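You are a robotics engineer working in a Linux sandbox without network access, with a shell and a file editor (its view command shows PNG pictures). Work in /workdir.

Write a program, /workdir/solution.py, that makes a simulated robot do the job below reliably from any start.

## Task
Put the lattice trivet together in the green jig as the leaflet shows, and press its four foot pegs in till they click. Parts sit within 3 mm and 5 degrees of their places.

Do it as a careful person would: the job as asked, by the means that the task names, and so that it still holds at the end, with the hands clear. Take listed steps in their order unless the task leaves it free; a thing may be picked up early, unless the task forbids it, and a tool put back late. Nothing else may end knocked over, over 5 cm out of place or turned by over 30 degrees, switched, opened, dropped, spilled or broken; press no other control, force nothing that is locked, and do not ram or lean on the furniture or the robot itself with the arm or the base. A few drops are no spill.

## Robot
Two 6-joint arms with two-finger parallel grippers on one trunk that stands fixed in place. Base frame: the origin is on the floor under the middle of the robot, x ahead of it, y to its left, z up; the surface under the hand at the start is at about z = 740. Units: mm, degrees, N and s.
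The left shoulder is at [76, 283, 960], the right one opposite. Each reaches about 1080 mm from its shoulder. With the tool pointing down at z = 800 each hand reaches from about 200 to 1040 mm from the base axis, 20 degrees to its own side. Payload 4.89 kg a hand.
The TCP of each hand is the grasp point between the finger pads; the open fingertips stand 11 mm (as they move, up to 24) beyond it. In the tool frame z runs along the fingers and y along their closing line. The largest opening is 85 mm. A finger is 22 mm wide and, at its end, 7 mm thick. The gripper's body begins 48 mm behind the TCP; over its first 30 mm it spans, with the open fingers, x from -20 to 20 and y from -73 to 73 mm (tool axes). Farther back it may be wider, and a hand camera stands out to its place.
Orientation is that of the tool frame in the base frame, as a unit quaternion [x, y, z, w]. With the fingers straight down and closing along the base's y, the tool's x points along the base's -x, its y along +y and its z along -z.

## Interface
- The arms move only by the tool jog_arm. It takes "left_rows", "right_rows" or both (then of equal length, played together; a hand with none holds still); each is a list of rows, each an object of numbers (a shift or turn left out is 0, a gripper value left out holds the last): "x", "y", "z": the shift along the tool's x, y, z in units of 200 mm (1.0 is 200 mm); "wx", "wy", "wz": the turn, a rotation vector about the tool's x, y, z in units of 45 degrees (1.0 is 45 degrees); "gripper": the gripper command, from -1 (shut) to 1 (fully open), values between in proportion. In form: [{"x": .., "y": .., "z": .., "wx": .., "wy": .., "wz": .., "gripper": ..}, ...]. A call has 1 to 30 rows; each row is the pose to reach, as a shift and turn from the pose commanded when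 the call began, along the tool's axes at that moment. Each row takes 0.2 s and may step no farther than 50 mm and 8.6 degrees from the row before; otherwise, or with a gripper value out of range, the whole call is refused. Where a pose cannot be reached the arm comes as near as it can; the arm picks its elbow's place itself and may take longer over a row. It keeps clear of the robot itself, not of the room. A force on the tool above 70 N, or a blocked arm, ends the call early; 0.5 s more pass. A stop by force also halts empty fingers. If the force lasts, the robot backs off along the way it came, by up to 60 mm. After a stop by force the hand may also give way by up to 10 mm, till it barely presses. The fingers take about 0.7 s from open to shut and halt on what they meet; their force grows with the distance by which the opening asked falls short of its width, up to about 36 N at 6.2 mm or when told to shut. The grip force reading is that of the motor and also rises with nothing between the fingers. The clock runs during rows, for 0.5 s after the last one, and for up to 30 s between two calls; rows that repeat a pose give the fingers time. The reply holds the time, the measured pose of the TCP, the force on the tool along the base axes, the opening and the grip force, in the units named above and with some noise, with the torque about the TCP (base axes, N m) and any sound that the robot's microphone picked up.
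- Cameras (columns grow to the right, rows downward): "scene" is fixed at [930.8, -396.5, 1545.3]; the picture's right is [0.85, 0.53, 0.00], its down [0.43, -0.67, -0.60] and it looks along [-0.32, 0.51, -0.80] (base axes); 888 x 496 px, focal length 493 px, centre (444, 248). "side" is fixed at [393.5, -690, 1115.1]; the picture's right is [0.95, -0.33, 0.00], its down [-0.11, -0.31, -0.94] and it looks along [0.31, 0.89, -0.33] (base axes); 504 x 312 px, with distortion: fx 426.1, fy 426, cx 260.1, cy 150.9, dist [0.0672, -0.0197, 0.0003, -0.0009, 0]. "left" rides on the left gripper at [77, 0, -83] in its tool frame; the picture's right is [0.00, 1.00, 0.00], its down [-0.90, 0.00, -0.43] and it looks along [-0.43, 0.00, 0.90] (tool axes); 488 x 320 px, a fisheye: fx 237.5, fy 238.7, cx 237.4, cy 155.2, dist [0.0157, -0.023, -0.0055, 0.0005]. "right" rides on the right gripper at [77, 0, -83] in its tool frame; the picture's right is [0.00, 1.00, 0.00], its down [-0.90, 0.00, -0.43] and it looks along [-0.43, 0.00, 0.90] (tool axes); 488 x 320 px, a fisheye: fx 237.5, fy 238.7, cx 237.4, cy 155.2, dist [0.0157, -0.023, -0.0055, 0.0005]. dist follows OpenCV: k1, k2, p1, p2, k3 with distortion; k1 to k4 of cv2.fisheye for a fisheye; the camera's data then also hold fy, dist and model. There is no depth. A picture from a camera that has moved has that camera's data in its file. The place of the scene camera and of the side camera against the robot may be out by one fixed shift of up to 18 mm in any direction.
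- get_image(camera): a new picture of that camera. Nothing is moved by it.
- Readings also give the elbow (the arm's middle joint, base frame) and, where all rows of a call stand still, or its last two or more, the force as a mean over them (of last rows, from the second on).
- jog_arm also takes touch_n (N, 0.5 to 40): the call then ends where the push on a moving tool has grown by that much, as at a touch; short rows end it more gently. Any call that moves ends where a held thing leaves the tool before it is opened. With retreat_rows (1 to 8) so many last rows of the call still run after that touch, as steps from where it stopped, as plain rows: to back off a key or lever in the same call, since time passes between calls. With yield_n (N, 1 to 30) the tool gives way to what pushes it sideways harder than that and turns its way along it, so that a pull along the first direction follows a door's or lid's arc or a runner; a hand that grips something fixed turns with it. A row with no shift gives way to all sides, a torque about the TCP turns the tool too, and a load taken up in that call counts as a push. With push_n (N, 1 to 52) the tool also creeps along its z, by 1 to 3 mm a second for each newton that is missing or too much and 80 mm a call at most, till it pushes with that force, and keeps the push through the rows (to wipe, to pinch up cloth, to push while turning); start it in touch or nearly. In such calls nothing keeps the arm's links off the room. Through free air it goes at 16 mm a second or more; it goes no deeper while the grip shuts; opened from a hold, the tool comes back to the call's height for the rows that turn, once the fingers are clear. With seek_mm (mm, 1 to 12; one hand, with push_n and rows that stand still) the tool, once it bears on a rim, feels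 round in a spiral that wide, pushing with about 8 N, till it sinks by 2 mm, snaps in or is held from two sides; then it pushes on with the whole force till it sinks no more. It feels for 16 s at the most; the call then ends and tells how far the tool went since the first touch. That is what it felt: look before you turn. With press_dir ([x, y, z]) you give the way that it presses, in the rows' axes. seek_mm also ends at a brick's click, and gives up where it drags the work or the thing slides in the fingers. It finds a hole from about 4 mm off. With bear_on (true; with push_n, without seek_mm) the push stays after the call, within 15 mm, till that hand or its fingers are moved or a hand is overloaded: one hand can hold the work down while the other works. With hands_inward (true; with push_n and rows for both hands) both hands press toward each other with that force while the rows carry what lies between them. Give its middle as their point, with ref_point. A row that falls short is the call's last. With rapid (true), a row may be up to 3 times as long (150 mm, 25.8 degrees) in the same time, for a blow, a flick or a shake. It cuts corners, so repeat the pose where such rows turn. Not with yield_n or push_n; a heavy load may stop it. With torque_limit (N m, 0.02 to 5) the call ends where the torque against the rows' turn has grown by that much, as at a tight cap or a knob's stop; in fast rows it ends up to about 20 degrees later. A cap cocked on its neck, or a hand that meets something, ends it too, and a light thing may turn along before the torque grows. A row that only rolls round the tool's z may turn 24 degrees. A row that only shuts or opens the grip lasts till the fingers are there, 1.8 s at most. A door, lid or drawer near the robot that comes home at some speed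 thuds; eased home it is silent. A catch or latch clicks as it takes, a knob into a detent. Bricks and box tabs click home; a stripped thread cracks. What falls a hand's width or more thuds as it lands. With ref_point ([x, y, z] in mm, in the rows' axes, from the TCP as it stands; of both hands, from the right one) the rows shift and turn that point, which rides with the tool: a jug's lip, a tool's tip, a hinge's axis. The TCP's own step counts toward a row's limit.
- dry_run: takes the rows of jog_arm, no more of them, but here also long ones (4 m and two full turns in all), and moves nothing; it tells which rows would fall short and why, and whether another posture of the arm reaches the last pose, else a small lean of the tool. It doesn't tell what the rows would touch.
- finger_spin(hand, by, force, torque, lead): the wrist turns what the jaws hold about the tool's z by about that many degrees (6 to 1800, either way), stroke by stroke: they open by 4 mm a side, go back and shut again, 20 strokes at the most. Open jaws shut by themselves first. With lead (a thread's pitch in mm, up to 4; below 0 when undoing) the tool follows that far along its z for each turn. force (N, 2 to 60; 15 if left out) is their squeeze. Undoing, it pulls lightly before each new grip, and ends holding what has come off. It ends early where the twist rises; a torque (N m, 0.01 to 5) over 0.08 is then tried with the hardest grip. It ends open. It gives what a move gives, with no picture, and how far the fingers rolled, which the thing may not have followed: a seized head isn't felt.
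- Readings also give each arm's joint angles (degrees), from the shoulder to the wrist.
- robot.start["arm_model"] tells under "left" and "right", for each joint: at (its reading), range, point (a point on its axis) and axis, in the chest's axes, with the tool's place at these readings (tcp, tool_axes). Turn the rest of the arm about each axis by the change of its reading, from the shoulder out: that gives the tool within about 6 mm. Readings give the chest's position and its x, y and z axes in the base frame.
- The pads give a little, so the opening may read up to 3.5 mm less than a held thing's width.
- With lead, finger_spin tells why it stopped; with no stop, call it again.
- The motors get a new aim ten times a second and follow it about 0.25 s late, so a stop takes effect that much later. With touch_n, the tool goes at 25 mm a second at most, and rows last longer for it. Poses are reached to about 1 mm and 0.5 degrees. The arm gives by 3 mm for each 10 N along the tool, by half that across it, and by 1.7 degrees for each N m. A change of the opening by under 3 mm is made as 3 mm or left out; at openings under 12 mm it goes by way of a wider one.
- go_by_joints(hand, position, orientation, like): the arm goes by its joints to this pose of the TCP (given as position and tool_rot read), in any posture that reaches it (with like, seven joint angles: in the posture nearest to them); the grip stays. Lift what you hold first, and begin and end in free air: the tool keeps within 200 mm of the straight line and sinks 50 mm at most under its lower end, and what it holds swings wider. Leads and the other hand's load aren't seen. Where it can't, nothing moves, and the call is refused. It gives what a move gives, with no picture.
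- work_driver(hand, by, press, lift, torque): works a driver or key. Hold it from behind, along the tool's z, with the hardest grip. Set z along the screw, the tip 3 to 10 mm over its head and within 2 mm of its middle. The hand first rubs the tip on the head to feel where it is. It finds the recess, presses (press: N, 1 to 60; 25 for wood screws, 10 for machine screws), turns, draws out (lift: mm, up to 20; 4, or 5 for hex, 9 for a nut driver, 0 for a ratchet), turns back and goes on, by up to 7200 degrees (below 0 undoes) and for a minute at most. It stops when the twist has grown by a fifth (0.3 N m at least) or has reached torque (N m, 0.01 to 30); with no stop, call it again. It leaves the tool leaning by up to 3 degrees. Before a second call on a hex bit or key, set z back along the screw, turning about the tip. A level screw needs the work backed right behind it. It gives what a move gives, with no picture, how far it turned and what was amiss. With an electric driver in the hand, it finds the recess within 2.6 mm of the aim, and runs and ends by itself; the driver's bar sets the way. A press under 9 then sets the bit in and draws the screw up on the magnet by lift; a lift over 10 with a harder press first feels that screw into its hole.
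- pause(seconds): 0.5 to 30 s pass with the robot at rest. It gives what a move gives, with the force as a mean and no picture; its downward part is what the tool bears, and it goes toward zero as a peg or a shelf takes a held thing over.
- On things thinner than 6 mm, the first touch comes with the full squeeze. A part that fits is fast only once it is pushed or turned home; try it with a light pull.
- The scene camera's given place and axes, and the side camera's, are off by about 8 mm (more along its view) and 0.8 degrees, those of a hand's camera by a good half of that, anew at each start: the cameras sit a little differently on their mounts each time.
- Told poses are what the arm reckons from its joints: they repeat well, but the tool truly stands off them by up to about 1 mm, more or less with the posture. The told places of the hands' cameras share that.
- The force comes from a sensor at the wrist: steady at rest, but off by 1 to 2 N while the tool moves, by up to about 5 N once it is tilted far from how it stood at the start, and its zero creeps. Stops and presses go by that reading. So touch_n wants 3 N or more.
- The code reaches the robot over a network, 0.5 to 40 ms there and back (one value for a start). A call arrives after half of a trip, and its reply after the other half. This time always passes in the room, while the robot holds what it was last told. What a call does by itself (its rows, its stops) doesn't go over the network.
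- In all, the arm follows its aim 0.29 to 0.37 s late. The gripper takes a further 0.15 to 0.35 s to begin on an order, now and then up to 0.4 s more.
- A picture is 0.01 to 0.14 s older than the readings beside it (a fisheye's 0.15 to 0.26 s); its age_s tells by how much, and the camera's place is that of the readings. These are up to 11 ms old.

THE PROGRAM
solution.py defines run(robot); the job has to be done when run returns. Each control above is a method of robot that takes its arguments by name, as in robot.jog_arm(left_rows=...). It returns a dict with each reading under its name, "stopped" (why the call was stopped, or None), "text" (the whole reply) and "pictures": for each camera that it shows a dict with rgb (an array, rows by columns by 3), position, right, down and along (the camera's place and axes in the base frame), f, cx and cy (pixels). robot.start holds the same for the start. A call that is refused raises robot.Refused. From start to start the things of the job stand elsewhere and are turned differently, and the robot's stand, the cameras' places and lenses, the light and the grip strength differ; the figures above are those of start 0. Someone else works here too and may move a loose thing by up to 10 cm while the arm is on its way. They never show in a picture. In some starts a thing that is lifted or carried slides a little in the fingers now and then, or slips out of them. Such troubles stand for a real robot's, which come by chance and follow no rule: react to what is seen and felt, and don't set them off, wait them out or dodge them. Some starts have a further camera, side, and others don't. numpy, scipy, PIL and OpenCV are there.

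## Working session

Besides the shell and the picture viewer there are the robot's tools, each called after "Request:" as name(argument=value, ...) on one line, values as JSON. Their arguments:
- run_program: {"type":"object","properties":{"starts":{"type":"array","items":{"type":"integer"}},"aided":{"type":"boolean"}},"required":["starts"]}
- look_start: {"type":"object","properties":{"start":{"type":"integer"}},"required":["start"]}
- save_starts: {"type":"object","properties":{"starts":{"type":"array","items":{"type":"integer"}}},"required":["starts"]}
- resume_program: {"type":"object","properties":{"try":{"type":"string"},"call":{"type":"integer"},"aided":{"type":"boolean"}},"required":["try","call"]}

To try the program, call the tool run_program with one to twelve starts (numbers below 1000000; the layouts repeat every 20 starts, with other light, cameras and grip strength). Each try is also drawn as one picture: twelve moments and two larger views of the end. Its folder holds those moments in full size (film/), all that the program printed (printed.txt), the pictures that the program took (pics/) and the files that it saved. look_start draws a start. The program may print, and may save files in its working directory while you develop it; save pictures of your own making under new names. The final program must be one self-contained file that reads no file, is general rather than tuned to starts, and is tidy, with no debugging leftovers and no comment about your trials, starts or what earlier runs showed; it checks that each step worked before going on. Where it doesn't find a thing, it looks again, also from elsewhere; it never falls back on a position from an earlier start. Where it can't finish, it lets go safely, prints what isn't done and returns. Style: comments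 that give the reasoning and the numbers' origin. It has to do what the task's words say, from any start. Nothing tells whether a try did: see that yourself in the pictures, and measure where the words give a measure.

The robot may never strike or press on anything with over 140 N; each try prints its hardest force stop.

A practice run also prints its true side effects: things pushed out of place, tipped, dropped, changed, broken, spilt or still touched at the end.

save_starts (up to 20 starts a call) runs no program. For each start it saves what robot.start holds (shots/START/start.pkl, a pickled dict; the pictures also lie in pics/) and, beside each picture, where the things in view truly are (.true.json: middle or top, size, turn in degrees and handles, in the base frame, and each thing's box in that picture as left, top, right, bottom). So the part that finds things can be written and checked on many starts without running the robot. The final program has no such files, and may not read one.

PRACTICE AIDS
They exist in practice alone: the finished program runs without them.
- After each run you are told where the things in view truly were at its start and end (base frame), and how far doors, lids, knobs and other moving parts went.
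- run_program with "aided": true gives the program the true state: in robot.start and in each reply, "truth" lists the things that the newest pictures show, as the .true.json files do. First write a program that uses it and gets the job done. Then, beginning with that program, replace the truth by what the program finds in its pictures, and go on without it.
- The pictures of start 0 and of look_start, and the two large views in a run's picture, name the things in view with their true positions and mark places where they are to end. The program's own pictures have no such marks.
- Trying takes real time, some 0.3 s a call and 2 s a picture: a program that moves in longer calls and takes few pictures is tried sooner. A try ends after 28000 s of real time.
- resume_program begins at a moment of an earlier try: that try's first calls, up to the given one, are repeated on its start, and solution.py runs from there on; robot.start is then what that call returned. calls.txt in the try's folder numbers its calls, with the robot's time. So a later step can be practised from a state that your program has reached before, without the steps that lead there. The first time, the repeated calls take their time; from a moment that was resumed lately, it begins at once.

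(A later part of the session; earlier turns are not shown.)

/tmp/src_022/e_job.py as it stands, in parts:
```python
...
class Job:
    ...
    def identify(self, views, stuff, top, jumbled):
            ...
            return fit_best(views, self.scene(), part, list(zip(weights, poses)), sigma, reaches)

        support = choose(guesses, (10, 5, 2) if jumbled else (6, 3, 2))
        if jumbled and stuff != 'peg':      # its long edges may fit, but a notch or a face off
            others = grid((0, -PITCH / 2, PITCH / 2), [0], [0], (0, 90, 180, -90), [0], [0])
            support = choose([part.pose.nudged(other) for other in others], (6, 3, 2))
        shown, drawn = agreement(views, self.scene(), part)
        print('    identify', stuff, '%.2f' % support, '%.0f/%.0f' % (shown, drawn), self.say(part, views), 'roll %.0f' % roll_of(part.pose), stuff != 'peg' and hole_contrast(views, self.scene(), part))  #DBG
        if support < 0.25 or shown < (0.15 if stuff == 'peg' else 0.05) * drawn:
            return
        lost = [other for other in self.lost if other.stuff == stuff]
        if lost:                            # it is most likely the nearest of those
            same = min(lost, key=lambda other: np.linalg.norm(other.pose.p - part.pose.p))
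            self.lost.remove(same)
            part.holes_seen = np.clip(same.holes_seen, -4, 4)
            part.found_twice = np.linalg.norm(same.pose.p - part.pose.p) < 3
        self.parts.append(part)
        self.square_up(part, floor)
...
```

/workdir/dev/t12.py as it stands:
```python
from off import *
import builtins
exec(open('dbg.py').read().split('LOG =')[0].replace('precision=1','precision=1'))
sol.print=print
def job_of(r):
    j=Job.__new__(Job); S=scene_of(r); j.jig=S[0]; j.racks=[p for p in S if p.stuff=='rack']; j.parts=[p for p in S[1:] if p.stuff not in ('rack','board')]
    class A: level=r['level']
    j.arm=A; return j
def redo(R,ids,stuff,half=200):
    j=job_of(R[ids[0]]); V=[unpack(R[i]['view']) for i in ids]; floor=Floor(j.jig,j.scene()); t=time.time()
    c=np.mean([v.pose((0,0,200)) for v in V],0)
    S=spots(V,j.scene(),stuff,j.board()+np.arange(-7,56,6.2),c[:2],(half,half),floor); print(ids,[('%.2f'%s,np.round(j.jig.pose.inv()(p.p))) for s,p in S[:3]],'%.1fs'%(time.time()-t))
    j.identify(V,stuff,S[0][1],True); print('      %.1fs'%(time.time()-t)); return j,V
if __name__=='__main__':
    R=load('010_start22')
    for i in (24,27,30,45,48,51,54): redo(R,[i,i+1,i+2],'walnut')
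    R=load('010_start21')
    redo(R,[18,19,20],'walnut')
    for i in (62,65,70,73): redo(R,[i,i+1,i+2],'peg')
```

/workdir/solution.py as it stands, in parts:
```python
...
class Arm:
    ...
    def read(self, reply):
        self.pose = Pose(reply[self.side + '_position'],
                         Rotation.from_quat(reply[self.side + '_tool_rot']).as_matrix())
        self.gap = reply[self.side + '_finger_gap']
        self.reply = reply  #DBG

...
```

```bash
cd /workdir; cat src/a_model.py src/c_arm.py
```

```text
"""Put the lattice trivet together in its jig and press the four foot pegs in.

The leaflet's order: drilled walnut slats into the outer grooves, notches up;
plain walnut slats into the inner ones; plain maple slats across the inner
notches, notches down; drilled maple slats across the outer ones; a peg into
each corner.

The parts fit with about 0.5 mm to spare on a side, less than the arms and the
cameras are true to. So the program keeps a model of the kit, draws it as a
hand camera should see it, and shifts each part until its edges lie on those in
the picture. A held part and its place are measured in the same picture, where
the camera's error cancels. Touch then tells whether the part went in.

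Units are mm, degrees and N.
"""
import copy
import functools
import itertools

import cv2
import numpy as np
from scipy.optimize import least_squares
from scipy.spatial.transform import Rotation


# ------------------------------------------------------------------ geometry

def turn(x=0.0, y=0.0, z=0.0):
    """The matrix of a rotation vector."""
    return cv2.Rodrigues(np.radians([x, y, z]))[0]


def turn_of(matrix):
    """The rotation vector of a matrix."""
    return Rotation.from_matrix(matrix).as_rotvec(degrees=True)


def wrap(angle, period=360):
    return (angle + period / 2) % period - period / 2


class Pose:
    """A frame: a @ b chains two, and calling one maps points out of it."""

    def __init__(self, p=(0, 0, 0), R=np.eye(3)):
        self.p, self.R = np.array(p, float), np.array(R, float)

    def __matmul__(self, other):
        return Pose(self(other.p), self.R @ other.R)

    def __call__(self, points):
        return np.asarray(points, float) @ self.R.T + self.p

    def inv(self):
        return Pose(-self.R.T @ self.p, self.R.T)

    def vector(self):
        return np.r_[self.p, turn_of(self.R)]

    def nudged(self, vector):
        """Shifted and turned along its own axes."""
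        return self @ Pose(vector[:3], turn(*vector[3:]))

    def turned(self, x=0.0, y=0.0, z=0.0):
        return self @ Pose(R=turn(x, y, z))

    def raised(self, dz):
        return Pose(self.p + (0, 0, dz), self.R)

    def backed(self, far):
        """A tool's pose, drawn back along its fingers."""
        return self @ Pose((0, 0, -far))

    def yaw(self):
        return np.degrees(np.arctan2(self.R[1, 0], self.R[0, 0]))

    def levelled(self, z):
        """Upright, with the same heading, at height z."""
        return Pose((*self.p[:2], z), turn(z=self.yaw()))


DOWN = np.diag([-1.0, 1.0, -1.0])       # fingers down, camera toward the robot


def attitude(yaw=0.0, lean=0.0, roll=0.0):
    """A tool's orientation. A lean above 0 lowers the camera's side."""
    return turn(z=yaw) @ turn(roll, -lean) @ DOWN


def angles_of(R):
    """The yaw, lean and roll that `attitude` takes to give R."""
    q = Rotation.from_matrix(R @ DOWN).as_quat()
    yaw = wrap(2 * np.degrees(np.arctan2(q[2], q[3])))
    tilt = turn_of(turn(z=-yaw) @ R @ DOWN)
    return np.array([yaw, -tilt[1], tilt[0]])


def between(a, b, shares):
    """Tool poses from a to b. The yaw never passes 180, where the wrist ends."""
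    first, last = angles_of(a.R), angles_of(b.R)
    return [Pose(a.p + t * (b.p - a.p), attitude(*(first + t * (last - first))))
            for t in shares]


def grid(*axes):
    return np.array(list(itertools.product(*axes)), float)


# ------------------------------------------------------------------- the kit
# Sizes are those of the kit's parts, measured in close pictures of them.

PITCH = 46.0                                    # from one groove or notch to the next
LINES = PITCH * np.array([-1.5, -0.5, 0.5, 1.5])
LENGTH, WIDTH, HEIGHT = 180.0, 18.0, 20.0       # a slat
NOTCH, HOLE = 19.2, 4.5                         # notch's width, hole's radius
JIG, JIG_HEIGHT = 197.6, 13.0
GROOVE_LENGTH, GROOVE_WIDTH, GROOVE_DEPTH = 181.0, 18.9, 4.7
HEAD, HEAD_HEIGHT = 7.8, 12.0                   # a peg's head: radius, height
STEM, STEM_LENGTH = 4.0, 17.0
BOARD_X, BOARD_Y = (-118, 202), (-390, 390)     # the kit's board, from the jig
BOARD_HEIGHT, RACK_HEIGHT = 19.0, 14.0
LEAFLET = 220.0                                 # its foot stands just beyond this x
RACKED = 23.0                                   # a racked peg's head over the board
TABLE = 740.0                                   # roughly; the task gives it

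# Places in the jig's frame, whose origin is the middle of its top. A slat's
# origin is its middle, with x along it; a peg's is the middle of its head.
SLAT_Z = HEIGHT / 2 - GROOVE_DEPTH
PEG_Z = SLAT_Z + HEIGHT / 2 + HEAD_HEIGHT / 2
STEPS = (
    [('walnut', abs(x) > PITCH, Pose((x, 0, SLAT_Z), turn(z=90))) for x in LINES[[0, 3, 1, 2]]]
    + [('maple', abs(y) > PITCH, Pose((0, y, SLAT_Z))) for y in LINES[[2, 1, 3, 0]]]
    + [('peg', False, Pose((x, y, PEG_Z))) for y in LINES[[0, 3]] for x in LINES[[3, 0]]])

# How far above its seat each kind of part first meets the rim of its place,
# and from how far above it the place surely guides it.
ENTRY = {'walnut': GROOVE_DEPTH, 'maple': HEIGHT, 'peg': STEM_LENGTH}
GUIDED = {'walnut': 3, 'maple': 5, 'peg': 11}

# The colour of a top face, and how bright a side face is beside it. A slat's sides are lit
# by the board, which makes them redder.
COLOURS = {'board': ((165, 138, 102), 0.6),
           'jig': ((80, 122, 96), 0.3),
           'walnut': ((76, 53, 44), (0.47, 0.4, 0.35)),
           'maple': ((235, 227, 198), (0.53, 0.47, 0.41)),
           'peg': ((130, 84, 38), 1.0),
           'rack': ((195, 168, 120), 0.55),
           'batten': ((195, 168, 120), 0.55),
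           'hand': ((25, 25, 25), 1.0),
           'leaflet': ((200, 190, 180), 1.0)}


class Solid:
    """A box, or the upright cylinder in it. One that is only known roughly names its `mask`."""

    def __init__(self, x, y, z, cylinder=False, mask=None, holes=()):
        self.lo, self.hi = np.sort([x, y, z], axis=1).T.astype(float)
        self.cylinder, self.mask, self.holes = cylinder, mask, holes
        self.corners = grid(x, y, z)
        self.points = grid(*np.linspace(self.lo, self.hi, 4).T)


def both(half):
    return -half, half


def lands(length, cut):
    """What is left of a length between four cuts."""
    edges = np.ravel([LINES - cut / 2, LINES + cut / 2], 'F')
    return np.r_[-length / 2, edges, length / 2].reshape(-1, 2)


@functools.lru_cache(None)
def shape(stuff, drilled):
    if stuff == 'jig':
        whole, top = both(JIG / 2), (-GROOVE_DEPTH, 0)
        solids = [Solid(whole, whole, (-JIG_HEIGHT, -GROOVE_DEPTH))]
        solids += [Solid(x, y, top)
                   for x, y in itertools.product(lands(GROOVE_LENGTH, GROOVE_WIDTH), repeat=2)]
        for side in both(1):
            rim = side * GROOVE_LENGTH / 2, side * JIG / 2
            solids += [Solid(whole, rim, top), Solid(rim, whole, top)]
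            # The jig has 1.2 mm of play between four battens, so they say nothing of its place.
            batten, low = (side * 100, side * 112), (-JIG_HEIGHT, -5)
            solids += [Solid(batten, both(70), low, mask='batten'),
                       Solid(both(70), batten, low, mask='batten')]
        return solids
    if stuff == 'board':                        # in the jig's frame
        table = -JIG_HEIGHT - BOARD_HEIGHT
        # The leaflet is as pale as maple and pictures every part: mask whatever lies that way.
        return [Solid(BOARD_X, BOARD_Y, (table, -JIG_HEIGHT)),
                Solid((LEAFLET, 1000), both(600), (table - 1, table), mask='leaflet')]
    if stuff == 'rack':                         # the piece of it round one peg
        return [Solid(both(12), both(25), (-RACK_HEIGHT, 0))]
    if stuff == 'peg':                          # both its ends are bevelled
        top, tip = HEAD_HEIGHT / 2, -HEAD_HEIGHT / 2 - STEM_LENGTH
        return [Solid(both(r), both(r), z, cylinder=True) for r, z in (
            (HEAD - 1.3, (top - 1, top)), (HEAD - 0.6, (top - 2, top - 1)), (HEAD, (-top, top - 2)),
            (STEM, (tip + 3, -top)), (STEM - 1.5, (tip, tip + 3)))]
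    notched = HEIGHT / 2 if stuff == 'walnut' else -HEIGHT / 2
    spine = Solid(both(LENGTH / 2), both(WIDTH / 2), (-notched, 0),
                  holes=LINES[[0, 3]] if drilled else ())
    return [spine] + [Solid(x, both(WIDTH / 2), (0, notched)) for x in lands(LENGTH, NOTCH)]


class Part:
    """A thing of the model. `place` is its pose in the jig, once it is seated."""

    def __init__(self, stuff, pose):
        self.stuff, self.pose, self.place = stuff, pose, None
        self.drilled, self.holes_seen = False, 0.0      # the verdict, and the evidence for it
        self.found_twice = False                        # a search showed it where it was before

    @property
    def solids(self):
        return shape(self.stuff, self.drilled)

    @property
    def name(self):
        return name_of(self.stuff, self.drilled)

    def outline(self):
        """Points round the part, in its own frame, no more than 10 mm apart."""
        if self.stuff != 'peg':
            return grid(np.linspace(*both(LENGTH / 2), 19), both(WIDTH / 2), both(HEIGHT / 2))
        ring = np.array([turn(z=a)[:, 0] for a in range(0, 360, 30)])
        top = HEAD_HEIGHT / 2
        return np.vstack([ring * r + (0, 0, z)
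                          for r, z in ((HEAD, top), (HEAD, -top), (STEM, -top - STEM_LENGTH))])


def name_of(stuff, drilled):
    if stuff == 'peg':
        return 'foot peg'
    return f"{'drilled' if drilled else 'plain'} {stuff} slat"


# ------------------------------------------------------------------ the hand

FINGER, FINGER_THICKNESS = 22.0, 7.5


def tip_of(gap):
    """How far the fingertips stand beyond the TCP: they swing back as they open."""
    return float(np.interp(gap, [20, 45, 65, 85], [24, 22.5, 18, 11]))


class Hand:
    """The gripper as its own camera sees it, with a margin."""

    stuff = 'hand'

    def __init__(self, pose, gap):
        self.pose, tip, half = pose, tip_of(gap), gap / 2
        self.solids = [Solid(both(30), both(45), (-90, -48), mask='hand')]
        for x, y, z in ((11, (half, half + 7.5), (tip - 38, tip)),
                        (9, (half + 5, half + 16), (tip - 40, tip - 8)),
                        (14, (half + 1, half + 30), (tip - 55, tip - 33)),
                        (20, (half * 0.6, half + 20), (-70, tip - 50)),
                        (14, (half + 15, half * 0.4 + 58), (-70, tip - 45))):
            self.solids += [Solid(both(x), side * np.array(y), z, mask='hand') for side in both(1)]


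@functools.lru_cache(None)
def hand_points(gap):
    """Where the hand would touch something first, in the tool's frame."""
    tip, half = tip_of(gap), gap / 2
    across = np.linspace(*both(FINGER / 2), 5)
    pads = half, half + FINGER_THICKNESS
    one_side = np.vstack([
        grid(across, pads, (tip, tip - 10, tip - 20)),
        grid(across, [half + 15], [tip - 25]),                      # finger's back
        grid((-14, 0, 14), [half + 30], [tip - 42]),                # its joint
        grid((-20, 0, 20), [half * 0.3 + 60], (-60, -80)),          # the knuckle
        grid((-38, 0, 38), (0, 38), (-95, -150)),                   # the body
        grid((-58,), (0, 20), (-83,)),                              # the box on its back
        [(x, y, z) for x, z in ((77, -79), (99, -90)) for y in (0, 14)]])       # the camera
    return np.vstack([one_side, one_side * (1, -1, 1)])


# -------------------------------------------------------------------- moving

RELEASED = 28       # an opening that lets go of a slat or a peg
AIR = 18            # how much wider than a part the jaws open to take it
CLEARANCE = 10      # under a carried part: enough if it sags, and only a short fall


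class Trouble(Exception):
    """A step failed in a way that another try may mend."""


class Arm:
    """One arm with its gripper and camera. `load` is the part it holds, at `held` in its frame."""

    def __init__(self, robot, side):
        self.robot, self.side, self.sign = robot, side, 1 if side == 'left' else -1
        self.read(robot.start)
        self.partner = self.load = self.held = self.plumb = None
        self.clicked, self.gripped = False, 0       # a peg's click was heard; the load's width
        self.camera = self.pose.inv() @ View(robot.start['pictures'][side]).pose
        self.gain = np.ones(3)          # the camera's white balance
        self.level = None               # the height of the jig's top, as this arm reckons it
        # Rows count from the commanded pose, which is never told, and the joints stick
        # about 0.5 mm off it. So it is reckoned here, and corrected by a running mean.
        self.aim, self.readings = self.pose, np.ones(6)
        model = robot.start['arm_model'][side]
        chest = Pose(robot.start['chest position'], np.transpose(robot.start['chest axes']))
        real = [i for i, axis in enumerate(model['axis']) if np.any(axis)]
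        self.home, self.ranges = np.array(model['at'])[real], np.array(model['range'])[real]
        self.axes = np.array(model['axis'])[real] @ chest.R.T
        self.pivots = chest(model['point'])[real]
        self.home_tool = chest @ Pose(model['tcp'], np.transpose(model['tool_axes']))

    def read(self, reply):
        self.pose = Pose(reply[self.side + '_position'],
                         Rotation.from_quat(reply[self.side + '_tool_rot']).as_matrix())
        self.gap = reply[self.side + '_finger_gap']
        self.reply = reply  #DBG

    def reaches(self, goal):
        """Whether the arm gets there in its first posture, with room in every joint."""
        if abs(angles_of(goal.R)[0]) > 135:
            return False
        joints = self.home.astype(float)
        for aim in between(self.home_tool, goal, (0.25, 0.5, 0.75, 1, 1, 1, 1)):
            link, axes, pivots = Pose(), [], []
            for axis, pivot, angle in zip(self.axes, self.pivots, joints - self.home):
                axes.append(link.R @ axis)
                pivots.append(link(pivot))
                R = turn(*axis * angle)
                link = link @ Pose(pivot - R @ pivot, R)
            tool = link @ self.home_tool
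            # Turns are weighed by the 300 mm from the wrist to the fingers.
            miss = np.r_[aim.p - tool.p, 300 * np.radians(turn_of(aim.R @ tool.R.T))]
            slope = np.c_[np.cross(axes, tool.p - pivots), 300 * np.array(axes)]
            joints += np.degrees(np.linalg.solve(slope @ slope.T + 100 * np.eye(6), slope @ miss))
        room = np.minimum(joints - self.ranges[:, 0], self.ranges[:, 1] - joints)
        # A straight elbow (third joint) or a straight wrist (fifth) makes the arm sluggish.
        return (np.linalg.norm(miss) < 2 and room.min() > 6 and joints[2] > 22
                and 25 < abs(joints[4]) < 155)

    def play(self, poses, gap=None, touching=False, **options):
        """Go through these poses, one a row. Gives False where a touch ended that early."""
        for first in range(0, len(poses), 30):
            chunk = poses[first:first + 30]
            moves = [(self.aim.inv() @ pose).vector() / ([200] * 3 + [45] * 3) for pose in chunk]
            rows = [dict(zip(('x', 'y', 'z', 'wx', 'wy', 'wz'), move.tolist())) for move in moves]
            if gap is not None:
                rows[0]['gripper'] = gap / 42.5 - 1
            try:
                reply = self.robot.jog_arm(**{self.side + '_rows': rows}, **options)
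            except self.robot.Refused as refusal:
                raise Trouble(f'a move was refused: {refusal}') from None
            self.read(reply)
            self.clicked |= 'snap' in str(reply.get('heard'))
            self.heard = reply.get('heard') or ''; self.heard and print('      heard', self.heard)  #DBG
            stopped = reply['stopped']
            self.reckon(chunk, stopped, touching, options)
            lost = 'left the tool' in (stopped or '')       # this may be told a call late
            if self.load and (lost or self.gap < self.gripped / 2):
                name, self.load.pose = self.load.name, self.pose @ self.held
                self.load = None
                raise Trouble(f'the {name} slipped out of the fingers')
            if stopped and not options and not lost:
                raise Trouble(f'the arm was {stopped}')
            if stopped:
                return False
        return True

    def reckon(self, poses, stopped, touching, options):
        """Work out the commanded pose after a call."""
        if stopped and ('now the measured' in stopped or not options) or 'seek_mm' in options:
            self.aim, self.readings = self.pose, np.zeros(6)
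        elif stopped or 'push_n' in options:                # those moves go straight down
            nearest = min(poses[::-1], key=lambda pose: np.linalg.norm(pose.p - self.pose.p))
            last = nearest if stopped else poses[-1]
            self.aim, self.readings[2] = last.raised(self.pose.p[2] - last.p[2]), 0
        elif touching:
            self.aim = poses[-1]
        else:
            aim = poses[-1]
            off = np.r_[self.pose.p - aim.p, turn_of(self.pose.R @ aim.R.T)]
            self.readings = np.minimum(self.readings + 1, 8)
            self.readings[np.abs(off) > 2.5] = 1            # too far for sticking joints
            off /= self.readings
            self.aim = Pose(aim.p + off[:3], turn(*off[3:]) @ aim.R)

    def go(self, *goals, step=35.0, settle=1, **options):
        """Go straight from goal to goal, `step` mm and at most 7 degrees a row."""
        path = [self.aim]
        for goal in goals:
            far = np.linalg.norm(goal.p - path[-1].p) / step
            round_ = np.linalg.norm(angles_of(goal.R) - angles_of(path[-1].R)) / 7
            count = int(np.ceil(max(far, round_, 1)))
            path += between(path[-1], goal, np.arange(1, count + 1) / count)
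        return self.play(path[1:] + path[-1:] * settle, **options)

    def feel(self, goal, force, step=1.5):
        """Creep toward a pose till the push has grown by `force`. Gives whether it did."""
        return not self.go(goal, step=step, settle=0, touching=True, touch_n=force)

    def bear(self, force, wiggle=0):
        """Press straight down, at rest or going round a spiral that wide and back."""
        rows = [self.aim] * 3
        if wiggle:
            radii = wiggle * np.interp(np.arange(28), (0, 14, 20, 27), (0.3, 1, 1, 0))
            rows = [Pose(self.aim.p + turn(z=50 * i)[:, 0] * radius, self.aim.R)
                    for i, radius in enumerate(radii)] + rows[:2]
        self.play(rows, push_n=force, press_dir=(-self.aim.R[2]).tolist())

    def grip(self, gap):
        self.play([self.aim], gap=gap, touching=True)

    def take(self, part, tool):
        """Bring the open fingers round a part, and shut them."""
        self.go(tool.backed(24), step=8)
        if self.feel(tool, 8, step=4):
            raise Trouble(f'the fingers met something beside the {part.name}')
        self.grip(0)
        if self.gap < STEM:
            raise Trouble(f'the fingers missed the {part.name}')
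        self.load, self.gripped = part, self.gap
        self.held = in_jaws(part, self.pose.inv() @ part.pose)
        up = self.pose.R[2]
        self.plumb = turn(y=np.degrees(np.arctan2(up[0], up[2])))
        print('    grip %.1f' % self.gap, self.held.p, 'force', self.reply[self.side + '_gripper_force'])  #DBG

    def release(self, opening=RELEASED, back=30):
        """Ease off, open, and draw back along the fingers."""
        self.go(Pose((*self.aim.p[:2], self.pose.p[2] + 0.5), self.aim.R), touching=True)
        if self.load:
            self.load.pose, self.load = self.pose @ self.held, None
        self.grip(opening)
        self.go(self.aim.backed(back), step=10)

    def park(self):
        """Draw back to this arm's own side, where the other can't meet it."""
        spot = Pose((450, 400 * self.sign, TABLE + 240), attitude())
        if np.linalg.norm(self.aim.p - spot.p) > 10:
            self.go(self.aim.raised(max(TABLE + 150 - self.aim.p[2], 0)), spot)

    def look(self):
        reply = self.robot.get_image(camera=self.side)
        view = View(reply['pictures'][self.side])
        view.pose = self.pose @ self.camera
        view.hand = [Hand(self.pose, self.gap)]
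        view.truth = reply.get('truth'); view.picture = reply['pictures'][self.side]; view.gap = self.gap; view.keys = list(reply)  #DBG
        if self.load:
            self.load.pose = self.pose @ self.held
        return view


class Floor:
    """How high the model stands at each spot, in 1 mm cells, grown sideways by `margin`."""

    HALF = 700

    def __init__(self, jig, parts, margin=0):
        self.jig, self.board = jig.pose, jig.pose.p[2] - JIG_HEIGHT
        self.corner = jig.pose.p[:2] - self.HALF
        self.map = np.full((2 * self.HALF,) * 2, self.board - BOARD_HEIGHT, np.float32)
        bodies = [part.pose(solid.corners) for part in parts for solid in part.solids]
        for body in sorted(bodies, key=lambda corners: corners[:, 2].max()):
            hull = cv2.convexHull(np.round(body[:, :2] - self.corner).astype(np.int32))
            cv2.fillConvexPoly(self.map, hull, float(body[:, 2].max()))
        self.map = cv2.dilate(self.map, np.ones((2 * margin + 1,) * 2, np.uint8))

    def __call__(self, points):
        cells = np.round(points[..., :2] - self.corner).astype(int).clip(0, 2 * self.HALF - 1)
        # The leaflet leans back behind the board: keep off it with a slope steeper than its own.
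        leaflet = self.board - BOARD_HEIGHT + 2 * (self.jig.inv()(points)[..., 0] - LEAFLET)
        return np.maximum(self.map[cells[..., 1], cells[..., 0]], leaflet)

    def clearance(self, points):
        return (points[..., 2] - self(points)).min(-1)

    def bear(self, slat, pose):
        """The pose in which a slat let down here would lie: on its two highest supports."""
        points = slat.outline()
        heights = (self(pose(points)) - pose(points)[:, 2]).reshape(-1, 4).max(1)
        x = points[::4, 0]
        slopes = (heights[x > 0] - heights[x < 0, None]) / (x[x > 0] - x[x < 0, None])
        middles = heights[x > 0] - slopes * x[x > 0]
        pitch = np.degrees(np.arctan(slopes.flat[middles.argmax()]))
        pitched = turn(*np.cross(pose.R[:, 0], (0, 0, pitch))) @ pose.R
        return Pose(pose.p, pitched).raised(middles.max())

    def allows(self, tool):
        """Whether the wrist doesn't lean out over the board's ends, where a wall may stand."""
        tip, wrist = np.abs(self.jig.inv()(tool([(0, 0, 0), (0, 0, -300)]))[:, 1])
        return wrist < max(tip, BOARD_Y[1]) + 30
```

```bash
cd /workdir; sed -n 310,405p src/e_job.py
```

```text
        contrast = hole_contrast(views, self.scene(), part)
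        if contrast is not None and tilt_of(part.pose) < 45:
            part.holes_seen += weight * np.clip(contrast / DRILLED - 1, -1, 1)
        slats = [slat for slat in self.parts if slat.stuff == part.stuff]
        for rank, slat in enumerate(sorted(slats, key=lambda slat: -slat.holes_seen)):
            slat.drilled = rank < 2

    def square_up(self, part, floor):
        """What stands nearly upright in the rack, or lies nearly flat, does so exactly."""
        pose, ground = part.pose, floor(part.pose.p) + self.board() - floor.board
        height, tilt = pose.p[2] - ground, tilt_of(pose)
        if ground > self.board() + 1:
            return
        if part.stuff != 'peg':
            propped = abs(pose.R[2, 0]) > 0.02 and floor(pose(part.outline())).max() > floor(pose.p)
            if tilt < 15 and not propped and abs(height - HEIGHT / 2) < 6:
                part.pose = pose.levelled(ground + HEIGHT / 2)
        elif tilt < 20 and abs(height - RACKED) < 4:
            part.pose = pose.levelled(ground + RACKED)
            rack = Pose((*pose.p[:2], ground + RACK_HEIGHT), self.jig.pose.R)
            self.racks.append(Part('rack', rack))
        elif abs(tilt - 90) < 12 and abs(height - HEAD) < 3:
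            heading = np.degrees(np.arctan2(pose.R[1, 2], pose.R[0, 2]))
            part.pose = Pose((*pose.p[:2], ground + HEAD), turn(z=heading) @ turn(y=90))

    def take_stock(self):
        """Find the parts on the working arm's half of the board."""
        side = self.arm.sign
        points = self.jig.pose([(-10, side * 245, 0), (120, side * 260, 0), (160, side * 80, 0)])
        views = list(filter(None, [self.view_of(point, 150) for point in points]))
        middle = self.jig.pose((np.mean(BOARD_X), side * BOARD_Y[1] / 2, 0))[:2]
        for stuff in ENTRY:
            level = self.board() + (RACKED + HEAD_HEIGHT / 2 if stuff == 'peg' else HEIGHT)
            for score, top in spots(views, self.scene(), stuff, [level], middle, (260, 260)):
                x, y, _ = self.jig.pose.inv()(top.p)
                on_this_half = BOARD_X[0] < x < BOARD_X[1] and side * y > 0
                if score > 0.4 and on_this_half and self.missing(stuff):
                    self.identify(views, stuff, top, jumbled=False)

    def search(self, stuff):
        """Find a part that the model lacks: where it was lost first, then all over the board."""
        near = next((part for part in self.lost if part.stuff == stuff), self.jig).pose.p
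        levels = self.board() + np.arange(-7, 56, 6.2)
        lacking, floor = self.missing(stuff), Floor(self.jig, self.scene())
        # A part may be moved by 100 mm, and a peg may roll. But behind the board stands the
        # leaflet, with pictures of the parts, and beyond its ends lie other wooden things.
        lo, hi = np.transpose([BOARD_X, BOARD_Y]) + [(-300, -150), (100, 150)]

        def candidates(views, point, half):
            area = point[:2], (half, half)
            found = views and spots(views, self.scene(), stuff, levels, *area, floor)
            print('    spots', [('%.2f' % s, np.round(self.jig.pose.inv()(p.p))) for s, p in found[:4]])  #DBG
            # A peg's spot scores 1/3 where it is merely hidden.
            return [top for score, top in found[:3] if score > (0.36 if stuff == 'peg' else 0.25)
                    and np.all(np.abs(2 * self.jig.pose.inv()(top.p)[:2] - lo - hi) < hi - lo)]

        board = self.jig.pose(grid((-250, -70, 130), (-330, -110, 110, 330), [0]))
        later = (top.p for point, view in self.sweep(board, near)
                 for top in candidates([view], point, 250))
        for point in itertools.chain([np.r_[near[:2], self.arm.level]], later):
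            views = self.views_of(point, 130)
            for top in candidates(views, point, 200):
                if stuff == 'peg' or np.linalg.norm(top.p[:2] - point[:2]) > 50:
                    closer = self.views_of(top.p, 70 if stuff == 'peg' else 130)
                    for top in candidates(closer, top.p, 40)[:1]:
                        self.identify(closer, stuff, top, jumbled=True)
                else:
                    self.identify(views, stuff, top, jumbled=True)
                if self.missing(stuff) < lacking:
                    return
        raise GiveUp(f'a {stuff} part was not found')

    # ---- handling a part

    def pick(self, part, place):
        """Look at the part from just short of the grasp, and take it."""
        for _ in range(3):
            arms = self.nearest_first(part.pose.p, self.jig.pose(place.p))
            plan = self.planner(part).grasp(arms, place)
            if plan is None:
                self.drag(part)
                raise Trouble(f'the {part.name} lay where no hand could take it')
            arm, grasp, opening = plan
            self.use(arm)
            self.travel((part.pose @ grasp).backed(35), gap=opening)
            # One view says little of height and tilt, so only the place and heading are fitted.
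            views, before = [self.look()], part.pose
            support = fit(views, self.scene(), part, (6, 6, 0, 0, 0, 3), (10, 4, 2), axes=np.eye(3))
            shown, drawn = agreement(views, self.scene(), part)
            print('    pick', '%.0f/%.0f' % (shown, drawn), arm.side, angles_of((part.pose @ grasp).R), grasp.p, opening, 'moved', (before.inv() @ part.pose).vector(), '%.2f' % support, self.say(part, views))  #DBG
            if shown <= (0.15 if support < 0.4 else -0.1) * drawn:
                part.pose = before
                if not part.found_twice:    # else this one view is at fault; the fingers will tell
                    raise Trouble(f'the {part.name} is not where it was')
            if np.linalg.norm(part.pose.p - before.p) < 6:
                break
```

```bash
cd /workdir; cat dev/tbench.py | head -60; grep -h "identify peg" runs/0{15,16,17,18,19,28}_start*/printed.txt 2>/dev/null | awk '{split($4,a,"/"); if (a[2]>0) printf "%.2f %s\n", a[1]/a[2], $3}' | sort -n | head -20
```

```text
from t12 import *
import re,os,multiprocessing as mp
sol.print=lambda *a:None
def one(d):
    if not os.path.exists(d+'/views.pkl') or not os.path.exists(d+'/log.txt'): return []
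    R=pickle.load(open(d+'/views.pkl','rb')); groups=[]; cur=None
    for line in open(d+'/log.txt'):
        m=re.search(r'\[view (\d+)\]',line)
        if line.startswith('calib'): cur=[]; groups.append(cur)
        elif m and cur is not None and len(cur)<3: cur.append(int(m.group(1)))
        elif not m: cur=None
    out=[]
    for ids in groups:
        if not ids: continue
        j=job_of(R[ids[0]]); j.lost=[]; V=[unpack(R[i]['view']) for i in ids]; side=1 if R[ids[0]]['side']=='left' else -1
        it=iter(V); j.arm.sign=side; j.view_of=lambda *a:next(it,None); n=len(j.parts); j.take_stock()
        new=[p for p in j.parts[n:] if p.stuff!='peg']
        bad=[(p.stuff,np.round(j.jig.pose.inv()(p.pose.p)).tolist(),round(tilt_of(p.pose)),p.drilled) for p in new if tilt_of(p.pose)>.1]
        pat=''.join('D' if p.drilled else 'p' for p in sorted(new,key=lambda p:p.pose.p[0]))
        out.append((pat,side,os.path.basename(d),bad))
    return out
if __name__=='__main__':
    cv2.setNumThreads(1); import collections; C=collections.Counter()
    with mp.Pool(2) as P:
        for o in P.imap(one,sorted(sum([glob.glob('/workdir/runs/%s_start*'%r) for r in sys.argv[1:]],[])),1):
            for l in o:
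                C[l[:2]]+=1
                if l[3] or l[0] not in('pDDp','DpDp'): print(l,flush=True)
    print(C)
```

```bash
cd /workdir; grep -H "identify peg" runs/0{16,17,18,19,28}_start*/log.txt 2>/dev/null | awk '{split($5,a,"/"); if (a[2]>0) printf "%.2f %s %s %s\n", a[1]/a[2], $4, $5, $1}' | sort -n | head -14;  grep -h "identify peg" runs/028_start156/log.txt | head
```

```text
0.15 0.85 28/182 runs/028_start1157/log.txt:
0.15 0.89 28/186 runs/028_start1157/log.txt:
0.20 0.77 39/192 runs/018_start141/log.txt:
0.21 0.59 37/178 runs/028_start1116/log.txt:
0.21 0.81 40/193 runs/017_start126/log.txt:
0.21 0.82 38/185 runs/028_start1157/log.txt:
0.22 0.42 41/185 runs/028_start1116/log.txt:
0.23 0.73 43/191 runs/017_start120/log.txt:
0.23 0.80 41/179 runs/028_start1010/log.txt:
0.24 0.82 44/182 runs/019_start156/log.txt:
0.24 0.85 44/186 runs/018_start141/log.txt:
0.24 0.90 47/192 runs/019_start150/log.txt:
0.25 0.86 48/192 runs/019_start154/log.txt:
0.26 0.74 51/195 runs/017_start137/log.txt:
    identify peg 0.79 50/180 @[155.  25.   2.] tilt 9 err [ 0.2 -0.3  0.3] tt 0 roll -5 False
    identify peg 0.72 74/189 @[155. -25.   3.] tilt 3 err [-0.5 -0.6  0.6] tt 0 roll 3 False
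    identify peg 0.78 75/176 @[156. -75.   2.] tilt 6 err [ 0.5 -0.4 -0.3] tt 0 roll 1 False
    identify peg 0.67 97/256 @[156.  75.   1.] tilt 10 err [ 1.2 -0.  -0.4] tt 0 roll 0 False
```

```bash
cd /workdir; python3 - <<'E'
p='src/e_job.py'; s=open(p).read()
old="""        if support < 0.25 or shown < (0.15 if stuff == 'peg' else 0.05) * drawn:
"""
new="""        # Some pose of a thing as small as a peg fits many a dark spot, so that has to show more.
        if support < 0.25 or shown < (0.15 if stuff == 'peg' and jumbled else 0.05) * drawn:
"""
assert s.count(old)==1
open(p,'w').write(s.replace(old,new))
E
dev/build.sh; grep -c DBG solution.py; awk 'length>100' solution.py | wc -l; grep -n "open(\|truth\|pickle\|print(" solution.py; cat src/b_vision.py
```

```text
1800 solution.py
0
0
1163:                print(f'{trouble}; trying again')
1774:                print(trouble)
1786:                print(trouble)
1794:        print(f'Stopped: {reason}')
1798:        print(f'Not done: the {name_of(stuff, drilled)} at {place.p[:2].tolist()} in the jig')
1800:        print('The trivet is together and its four pegs are home.')
# -------------------------------------------------------------------- seeing

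MASKED, NOBODY = 62, 63         # owners of a drawn pixel that are no part's index


class View:
    """One picture and the camera that took it."""

    ray_tables = {}

    def __init__(self, picture):
        self.rgb = np.asarray(picture['rgb'], np.float32)
        axes = np.array([picture[k] for k in ('right', 'down', 'along')], float).T
        u, _, vt = np.linalg.svd(axes)      # they are told rounded, so square them up
        self.pose = Pose(picture['position'], u @ vt)
        self.focal = np.array([picture['f'], picture.get('fy', picture['f'])])
        self.centre = np.array([picture['cx'], picture['cy']])
        # The lens, as a table of the picture's radius for each angle off its axis.
        k = np.r_[picture.get('dist', []), np.zeros(5)]
        self.angles = a = np.radians(np.linspace(0, 75, 1500))
        if picture.get('model') == 'fisheye':
            radii = a * np.polyval(np.r_[k[3::-1], 1], a * a)
        else:
            radii = np.tan(a) * np.polyval([k[4], k[1], k[0], 1], np.tan(a) ** 2)
        self.radii = np.maximum.accumulate(radii)
        # Four jittered rays a pixel, so that drawn edges move by less than a pixel.
        lens = self.rgb.shape, *self.focal, *self.centre, *k
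        if lens not in self.ray_tables:
            h, w = self.rgb.shape[:2]
            uv = np.dstack(np.meshgrid(np.arange(2 * w), np.arange(2 * h))) / 2 - 0.25
            uv += np.random.default_rng(0).uniform(-0.25, 0.25, uv.shape)
            self.ray_tables[lens] = self.rays(uv).astype(np.float32)
        self.fine_rays = self.ray_tables[lens]
        self.hand = []

    def project(self, points):
        q = (np.asarray(points, float) - self.pose.p) @ self.pose.R
        r = np.maximum(np.hypot(q[..., 0], q[..., 1]), 1e-9)
        radius = np.interp(np.arctan2(r, q[..., 2]), self.angles, self.radii, right=10)
        return q[..., :2] * (radius / r)[..., None] * self.focal + self.centre

    def rays(self, uv):
        m = (uv - self.centre) / self.focal
        r = np.maximum(np.linalg.norm(m, axis=-1), 1e-9)
        a = np.interp(r, self.radii, self.angles)
        return np.concatenate([m * (np.sin(a) / r)[..., None], np.cos(a)[..., None]], -1)

    def lit(self):
        """The pixels inside the lens's image circle, which is dark from 57 degrees on."""
        return self.fine_rays[::2, ::2, 2] > np.cos(np.radians(55))

    def window(self, points, margin):
        """The part of the view round these points, or None where they are outside it."""
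        uv, size = self.project(points), self.rgb.shape[1::-1]
        u0, v0 = np.clip(uv.min(0) - margin, 0, size).astype(int)
        u1, v1 = np.clip(uv.max(0) + margin, 0, size).astype(int)
        if min(u1 - u0, v1 - v0) < margin:
            return None
        cut = copy.copy(self)
        cut.rgb, cut.centre = self.rgb[v0:v1, u0:u1], self.centre - (u0, v0)
        cut.fine_rays = self.fine_rays[2 * v0:2 * v1, 2 * u0:2 * u1]
        return cut


def sample(image, uv, outside=None):
    uv = uv.astype(np.float32)
    border = cv2.BORDER_REPLICATE if outside is None else cv2.BORDER_CONSTANT
    return cv2.remap(image, uv[..., 0], uv[..., 1], cv2.INTER_LINEAR,
                     borderMode=border, borderValue=[outside or 0] * 3)


def hit(solid, eye, rays):
    """Where rays enter a solid: how far, whether at all, and through which axis's face."""
    with np.errstate(divide='ignore', invalid='ignore'):
        slabs = [(np.float32(lo - e) / d, np.float32(hi - e) / d)
                 for lo, hi, e, d in zip(solid.lo, solid.hi, eye, rays)]
        near, far = [np.minimum(*t) for t in slabs], [np.maximum(*t) for t in slabs]
        if solid.cylinder:
            a, b = rays[0] ** 2 + rays[1] ** 2, eye[0] * rays[0] + eye[1] * rays[1]
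            root = np.sqrt(b * b - a * (eye[0] ** 2 + eye[1] ** 2 - solid.hi[0] ** 2))
            near[0] = near[1] = (-b - root) / a
            far[0] = far[1] = (-b + root) / a
        t = np.maximum(np.maximum(near[0], near[1]), near[2])
        met = (t < np.minimum(np.minimum(far[0], far[1]), far[2])) & (t > 0)
    return t, met, np.where(t == near[2], 2, np.where(t == near[1], 1, 0))


def draw(view, parts):
    """The model as this view should show it; at twice the size, its depth and owners."""
    h, w = view.fine_rays.shape[:2]
    depth, owner = np.full((h, w), 2000, np.float32), np.full((h, w), NOBODY, np.int32)
    colour = np.tile(np.float32(COLOURS['board'][0]), (h, w, 1))
    for index, part in enumerate(parts + view.hand):
        camera = part.pose.inv() @ view.pose
        eye = camera.p.astype(np.float32)
        uv = view.project(part.pose([solid.points for solid in part.solids])) * 2
        starts = np.clip(uv.min(1) - 8, 0, (w, h)).astype(int)
        ends = np.clip(uv.max(1) + 8, 0, (w, h)).astype(int)
        for solid, (u0, v0), (u1, v1) in zip(part.solids, starts, ends):
            if u0 >= u1 or v0 >= v1:
                continue
            area = np.s_[v0:v1, u0:u1]
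            rays = cv2.split(cv2.transform(view.fine_rays[area], camera.R))
            t, met, axis = hit(solid, eye, rays)
            met &= t < depth[area]
            t, axis = t[met], axis[met]
            tint, side = COLOURS[solid.mask or part.stuff]
            shade = (side + np.subtract(1, side) * part.pose.R[2, :, None] ** 2)[axis]
            for x in solid.holes:
                off = np.hypot(eye[0] + t * rays[0][met] - x, eye[1] + t * rays[1][met])
                shade[(axis == 2) & (off < HOLE)] = 0.2
            depth[area][met], colour[area][met] = t, shade * tint
            owner[area][met] = MASKED if solid.mask else index
    return cv2.resize(colour, None, fx=0.5, fy=0.5, interpolation=cv2.INTER_AREA), depth, owner


def usable(view, owner, depth=0, distance=0):
    """Pixels in the image circle that are 4 px clear of what is masked, or well in front of it."""
    masked = np.where(owner == MASKED, depth, np.inf)[::2, ::2].astype(np.float32)
    return view.lit() & (cv2.erode(masked, np.ones((9, 9))) > distance + 15)


def points_of(parts):
    return np.vstack([part.pose(solid.points) for part in parts for solid in part.solids])


def match_edges(view, wanted, others, reach):
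    """Find the drawn edges of the wanted parts in the picture, within `reach` pixels.

    Gives the number of edge points, and for those found: the point in the room,
    the edge's normal, where it is seen, and which of its sides is the brighter.
    """
    view = view.window(points_of(wanted), reach + 14)
    if view is None:
        return 0, None
    drawn, depth, owner = draw(view, wanted + others)
    drawn = cv2.GaussianBlur(drawn, None, 0.9)              # about the lens's blur
    # An edge belongs to the nearest thing beside it. Depth and owner go into one number for that.
    nearest = cv2.erode((np.round(depth * 20) * 64 + owner).astype(np.float32), np.ones((5, 5)))
    distance, whose = np.divmod(nearest[::2, ::2].astype(np.int64), 64)
    gx, gy = cv2.Sobel(drawn, -1, 1, 0) / 8, cv2.Sobel(drawn, -1, 0, 1) / 8
    xx, yy, xy = [cv2.blur(g.sum(2), (5, 5)) for g in (gx * gx, gy * gy, gx * gy)]
    power = np.sqrt((gx * gx + gy * gy).sum(2))
    no_corner = np.hypot(xx - yy, 2 * xy) > 0.75 * (xx + yy)
    edge = (power > 6) & no_corner & (whose < len(wanted))
    edge &= usable(view, owner, depth, distance / 20)
    v, u = np.add(np.nonzero(edge[5:-5, 5:-5]), 5)
    if not len(u):
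        return 0, None
    angle = np.arctan2(2 * xy[v, u], xx[v, u] - yy[v, u]) / 2
    uv, normal = np.c_[u, v].astype(float), np.c_[np.cos(angle), np.sin(angle)]
    crest = sample(power, uv[:, None] + normal[:, None] * [[-1], [0], [1]]).argmax(1) == 1
    if not crest.any():
        return 0, None
    u, v, uv, normal = u[crest], v[crest], uv[crest], normal[crest]

    def slopes(image, count):
        """The colour's slope across each edge, in half-pixel steps.

        Shadows can turn a step in brightness round, but hardly one in hue, so that counts more.
        """
        line = uv[:, None] + normal[:, None] * (np.arange(-count - 1, count + 2) / 2)[:, None]
        along = normal[:, None, ::-1] * (1, -1)
        profile = sum(sample(image, line + step * along) for step in (-1, 0, 1)) / 3
        slope, grey = profile[:, 2:] - profile[:, :-2], profile.mean(1, keepdims=True) + 1
        grey /= np.linalg.norm(grey, axis=2, keepdims=True)
        return slope - 0.7 * grey * (slope * grey).sum(2, keepdims=True)

    # Slide the drawn slope, dimmed to the light at that spot, along the one that is seen.
    half, steps = 6, 2 * reach
    light = cv2.GaussianBlur(view.rgb.sum(2), None, 7) / cv2.GaussianBlur(drawn.sum(2), None, 7)
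    model = slopes(drawn, half) * light[v, u, None, None].clip(0.15, 2)
    seen = np.lib.stride_tricks.sliding_window_view(slopes(view.rgb, half + steps), 2 * half + 1, 1)
    taper = np.hanning(2 * half + 3)[1:-1, None].astype(np.float32)
    overlap = np.einsum('nscw,nwc->ns', seen, model * taper)
    size = np.sqrt((model * model * taper).sum((1, 2)))[:, None] + 1e-6
    energy = np.einsum('nscw,w->ns', seen * seen, taper[:, 0])
    likeness = overlap / size / np.sqrt(energy + (0.15 * size) ** 2)
    rank = likeness * (overlap / size ** 2).clip(1e-3, 1) ** 0.25       # faint edges count less
    best, each = rank[:, 1:-1].argmax(1) + 1, np.arange(len(uv))
    before, peak, after = (rank[each, best + step] for step in (-1, 0, 1))
    fine = np.clip((before - after) / np.minimum(2 * (before - 2 * peak + after), -1e-9), -1, 1)
    found = (likeness[each, best] > 0.6) & (peak >= before) & (peak >= after)
    points = view.pose(view.rays(uv) * distance[v, u, None] / 20)
    goal = uv + normal * ((best - steps + fine) / 2)[:, None]
    # A straight edge runs along an axis of its part. A normal that is off that, as beside
    # a crossing edge, would seem to tell where the part lies along it.
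    runs = view.project(points[:, None] + wanted[0].pose.R.T) - uv[:, None]
    runs /= np.linalg.norm(runs, axis=2, keepdims=True) + 1e-9
    askew = np.einsum('nak,nk->na', runs, normal)
    axis = each, np.abs(askew).argmin(1)
    normal = normal - (askew[axis] * (np.abs(askew[axis]) < 0.3))[:, None] * runs[axis]
    brighter = np.tanh(model[:, half].sum(1) / 10)
    return len(uv), (view, points[found], normal[found], goal[found], brighter[found])


def fit(views, scene, part, sigma, reaches, riders=(), axes=None):
    """Move a part, and those riding on it, until their edges lie on the pictures'.

    `sigma` says how far it may be off now: three shifts and three turns along its
    own axes, or along `axes`. Gives the share of the edge points that end within 0.8 px.
    """
    wanted = [part, *riders]
    others = [other for other in scene if other not in wanted]
    start = part.pose if axes is None else Pose(part.pose.p, axes)
    seats = [start.inv() @ each.pose for each in wanted]
    # The seventh unknown is how far bright bleeds into dark, in pixels.
    sigma, x = np.r_[np.maximum(sigma, 1e-3), 0.3], np.zeros(7)
    for reach in reaches:
        counts, matches = zip(*[match_edges(view, wanted, others, reach) for view in views])
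        edges = [(view, start.nudged(x[:6]).inv()(points), *rest)
                 for view, points, *rest in filter(None, matches)]
        if sum(len(edge[1]) for edge in edges) < 8:
            return 0.0

        def misses(x):
            pose = start.nudged(x[:6])
            return np.concatenate([
                ((view.project(pose(points)) - goal) * normal).sum(1) - x[6] * brighter
                for view, points, normal, goal, brighter in edges])

        for scale in reach / np.array([2, 4, 6, 6]):        # ever stricter with strays
            miss = misses(x)
            slope = np.array([(misses(x + step) - miss) / 0.01 for step in np.eye(7) * 0.01])
            weight = 1 / (1 + (miss / scale) ** 2) / 1.5 ** 2       # 1.5 px: neighbours err alike
            x -= np.linalg.solve(slope * weight @ slope.T + np.diag(sigma ** -2),
                                 slope @ (weight * miss) + x / sigma ** 2)
        for each, seat in zip(wanted, seats):
            each.pose = start.nudged(x[:6]) @ seat
    return float((np.abs(misses(x)) < 0.8).sum() / sum(counts))


def looks_like(rgb, stuff):
    """From -1 (surely not) to 1, for each pixel.

    Colours are compared with the board's, as logarithms of ratios, which shadows
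    change little. Each limit lies midway between the kit's materials and is
    divided by their spread.
    """
    log = np.log(cv2.GaussianBlur(rgb, None, 0.8) + 1) - np.log(np.float32(COLOURS['board'][0]))
    light = log[..., 1]
    red, blue = log[..., 0] - light, log[..., 2] - light
    # The table, and the board in bright light, are as pale as maple in shade. But they are wider.
    wide = cv2.morphologyEx(cv2.blur(blue - red, (5, 5)), cv2.MORPH_OPEN, np.ones((33, 33))).clip(0)
    tests = {'jig': ((-0.25 - red) / 0.08, (0.33 - blue) / 0.08, (light + 1.8) / 0.3),
             'walnut': [(red + 0.4 * blue - 0.06) / 0.04],     # in the sun it is not even dark
             'maple': ((blue - red - wide - 0.1) / 0.05, (red + 0.36) / 0.05,
                       (light + 0.55) / 0.15),
             'peg': ((0.25 * light - blue - 0.12) / 0.1, (red + 0.06 * light - 0.11) / 0.04)}[stuff]
    return np.clip(np.min(tests, axis=0), -1, 1)


def unexplained(view, scene, stuff):
    """Like `looks_like`, but 0 where the view is blocked or the model has that stuff."""
    _, _, owner = draw(view, scene)
    theirs = np.isin(owner[::2, ::2], [i for i, part in enumerate(scene) if part.stuff == stuff])
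    known = cv2.dilate(theirs.astype(np.uint8), np.ones((5, 5))) > 0
    seen = looks_like(view.rgb, stuff)
    return np.where(known, np.minimum(seen, 0), seen) * usable(view, owner)


def spots(views, scene, stuff, levels, middle, half, floor=None):
    """Where the views show something of that stuff and size which the model lacks.

    The views are laid onto level planes, where they agree only at the thing's own
    height, and searched with its footprint. Things look larger on lower planes, so
    with a `floor` those too low to lie on it are left out. Gives the scores (1 is a perfect
    match) and poses of its top face, best first.
    """
    size, rim, yaws, cell = {'jig': ((JIG, JIG), 20, range(-45, 45, 3), 4.0),
                             'peg': ((12, 12), 10, (0,), 2.0)}.get(
        stuff, ((LENGTH, WIDTH), 10, range(-90, 90, 3), 2.0))
    x, y = np.meshgrid(*[np.arange(m - h, m + h, cell) for m, h in zip(middle, half)])
    maps = [unexplained(view, scene, stuff).astype(np.float32) for view in views]
    span = np.ceil((np.hypot(*size) / 2 + rim) / cell)
    near = np.dstack(np.meshgrid(*[np.arange(-span, span + 1) * cell] * 2))
    best, where = np.full(x.shape, -1.0), np.zeros((*x.shape, 2))
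    for z in levels:
        plane = np.dstack([x, y, np.full_like(x, z)])
        laid = [sample(m, view.project(plane), outside=0) for m, view in zip(maps, views)]
        possible = floor is None or floor(plane) < z - 0.7 * size[1]
        plan = np.float32(np.sum(laid, axis=0) / np.maximum(np.count_nonzero(laid, axis=0), 1))
        for yaw in yaws:
            beyond = (np.abs(near @ turn(z=yaw)[:2, :2]) - np.divide(size, 2)).max(2)
            inside, round_it = beyond <= 0, (beyond > 3) & (beyond <= 3 + rim)
            kernel = (2 * inside / inside.sum() - round_it / round_it.sum()) / 3
            score = cv2.filter2D(plan, -1, kernel, borderType=cv2.BORDER_CONSTANT)
            better = (score > best) & possible
            best[better], where[better] = score[better], (z, yaw)
    found = []
    while len(found) < 8 and best.max() > 0.1:
        at = np.unravel_index(best.argmax(), best.shape)
        pose = Pose((x[at], y[at], where[at][0]), turn(z=where[at][1]))
        found.append((best[at], pose))
        local = pose.inv()(np.dstack([x, y, np.zeros_like(x)]))[..., :2]
        best[(np.abs(local) < np.add(size, (0, 4)) * 0.75 + 6).all(2)] = -1
    return found


def mismatch(view, drawn, weight):
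    """How badly a drawing fits the picture. No pixel counts more than its weight."""
    seen = cv2.GaussianBlur(view.rgb, None, 0.7)
    miss = np.log((seen + 8) / (cv2.GaussianBlur(drawn, None, 1.1) + 8))
    light = miss.mean(2)
    # Shadows change the light widely, and the hue only a little.
    shadow = cv2.blur(light * weight, (61, 61)) / (cv2.blur(weight, (61, 61)) + 1e-6)
    error = ((light - shadow) / 0.5) ** 2 + (((miss - light[..., None]) / 0.2) ** 2).sum(2)
    return (weight * error / (1 + error)).sum()


def agreement(views, scene, part):
    """How much better the pictures are explained with the part in the model than without it.

    Gives that and the part's drawn area, in square mm a view. The first is about half
    the second where the part is there, and as far below 0 where it isn't.
    """
    others = [other for other in scene if other is not part]
    # Against a lamp, its gloss makes the dark walnut half as light again.
    glosses = (0, 0.5) if part.stuff == 'walnut' else [0]
    total = area = 0.0
    for view in views:
        view = view.window(points_of([part]), 14)
        if view is None:
            continue
        drawn, depth, owner = draw(view, [part] + others)
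        if not np.any(owner == 0):
            continue
        pixel_area = np.median(depth[owner == 0]) ** 2 / view.focal.prod()
        weight = np.float32(usable(view, owner) * pixel_area)
        own = np.float32(owner[::2, ::2, None] == 0)
        total += mismatch(view, draw(view, others)[0], weight)
        total -= min(mismatch(view, drawn * (1 + gloss * own), weight) for gloss in glosses)
        area += (weight * own[..., 0]).sum()
    return total / len(views), area / len(views)


def hole_contrast(views, scene, slat):
    """How much darker the slat is where its holes would be than round them, as a logarithm.

    None where no view shows those spots.
    """
    others = [other for other in scene if other is not slat]
    face = 0 if slat.stuff == 'walnut' else HEIGHT / 2      # a walnut's holes are in its notches
    ring = np.array([turn(z=a)[:, 0] for a in range(0, 360, 15)])
    discs = np.array([np.vstack([ring * r for r in radii]) for radii in ((1.5, 3), (6.2, 7.5))])
    contrasts, weights = [], []
    for view, x in itertools.product(views, LINES[[0, 3]]):
        points = slat.pose(discs + (x, 0, face))
        cut = view.window(points.reshape(-1, 3), 8)
        if cut is None:
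            continue
        _, depth, owner = draw(cut, [slat] + others)
        uv, distance = cut.project(points), np.linalg.norm(points - cut.pose.p, axis=2)
        clear = (sample(usable(cut, owner).astype(np.float32), uv, outside=0) > 0.9) & (
            np.abs(sample(depth, uv * 2 + 0.5) - distance) < 2)
        if clear.mean(1).min() > 0.5:
            light = np.log(sample(cut.rgb.mean(2), uv) + 2)
            inner, outer = (row[ok].mean() for row, ok in zip(light, clear))
            contrasts.append(outer - inner)
            weights.append(distance.mean() ** -4)           # near views resolve it much better
    return float(np.average(contrasts, weights=weights)) if contrasts else None


def fit_best(views, scene, part, guesses, sigma, reaches, axes=None):
    """Fit a part from each guess (a weight and a pose), keep the best, and give its support."""
    results = []
    for weight, part.pose in guesses:
        support = fit(views, scene, part, sigma, reaches, axes=axes)
        gain = max(agreement(views, scene, part)[0], 1) if len(guesses) > 1 else 1
        results.append((weight * support * gain, support, part.pose))
    _, support, part.pose = max(results, key=lambda result: result[0])
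    return support
```

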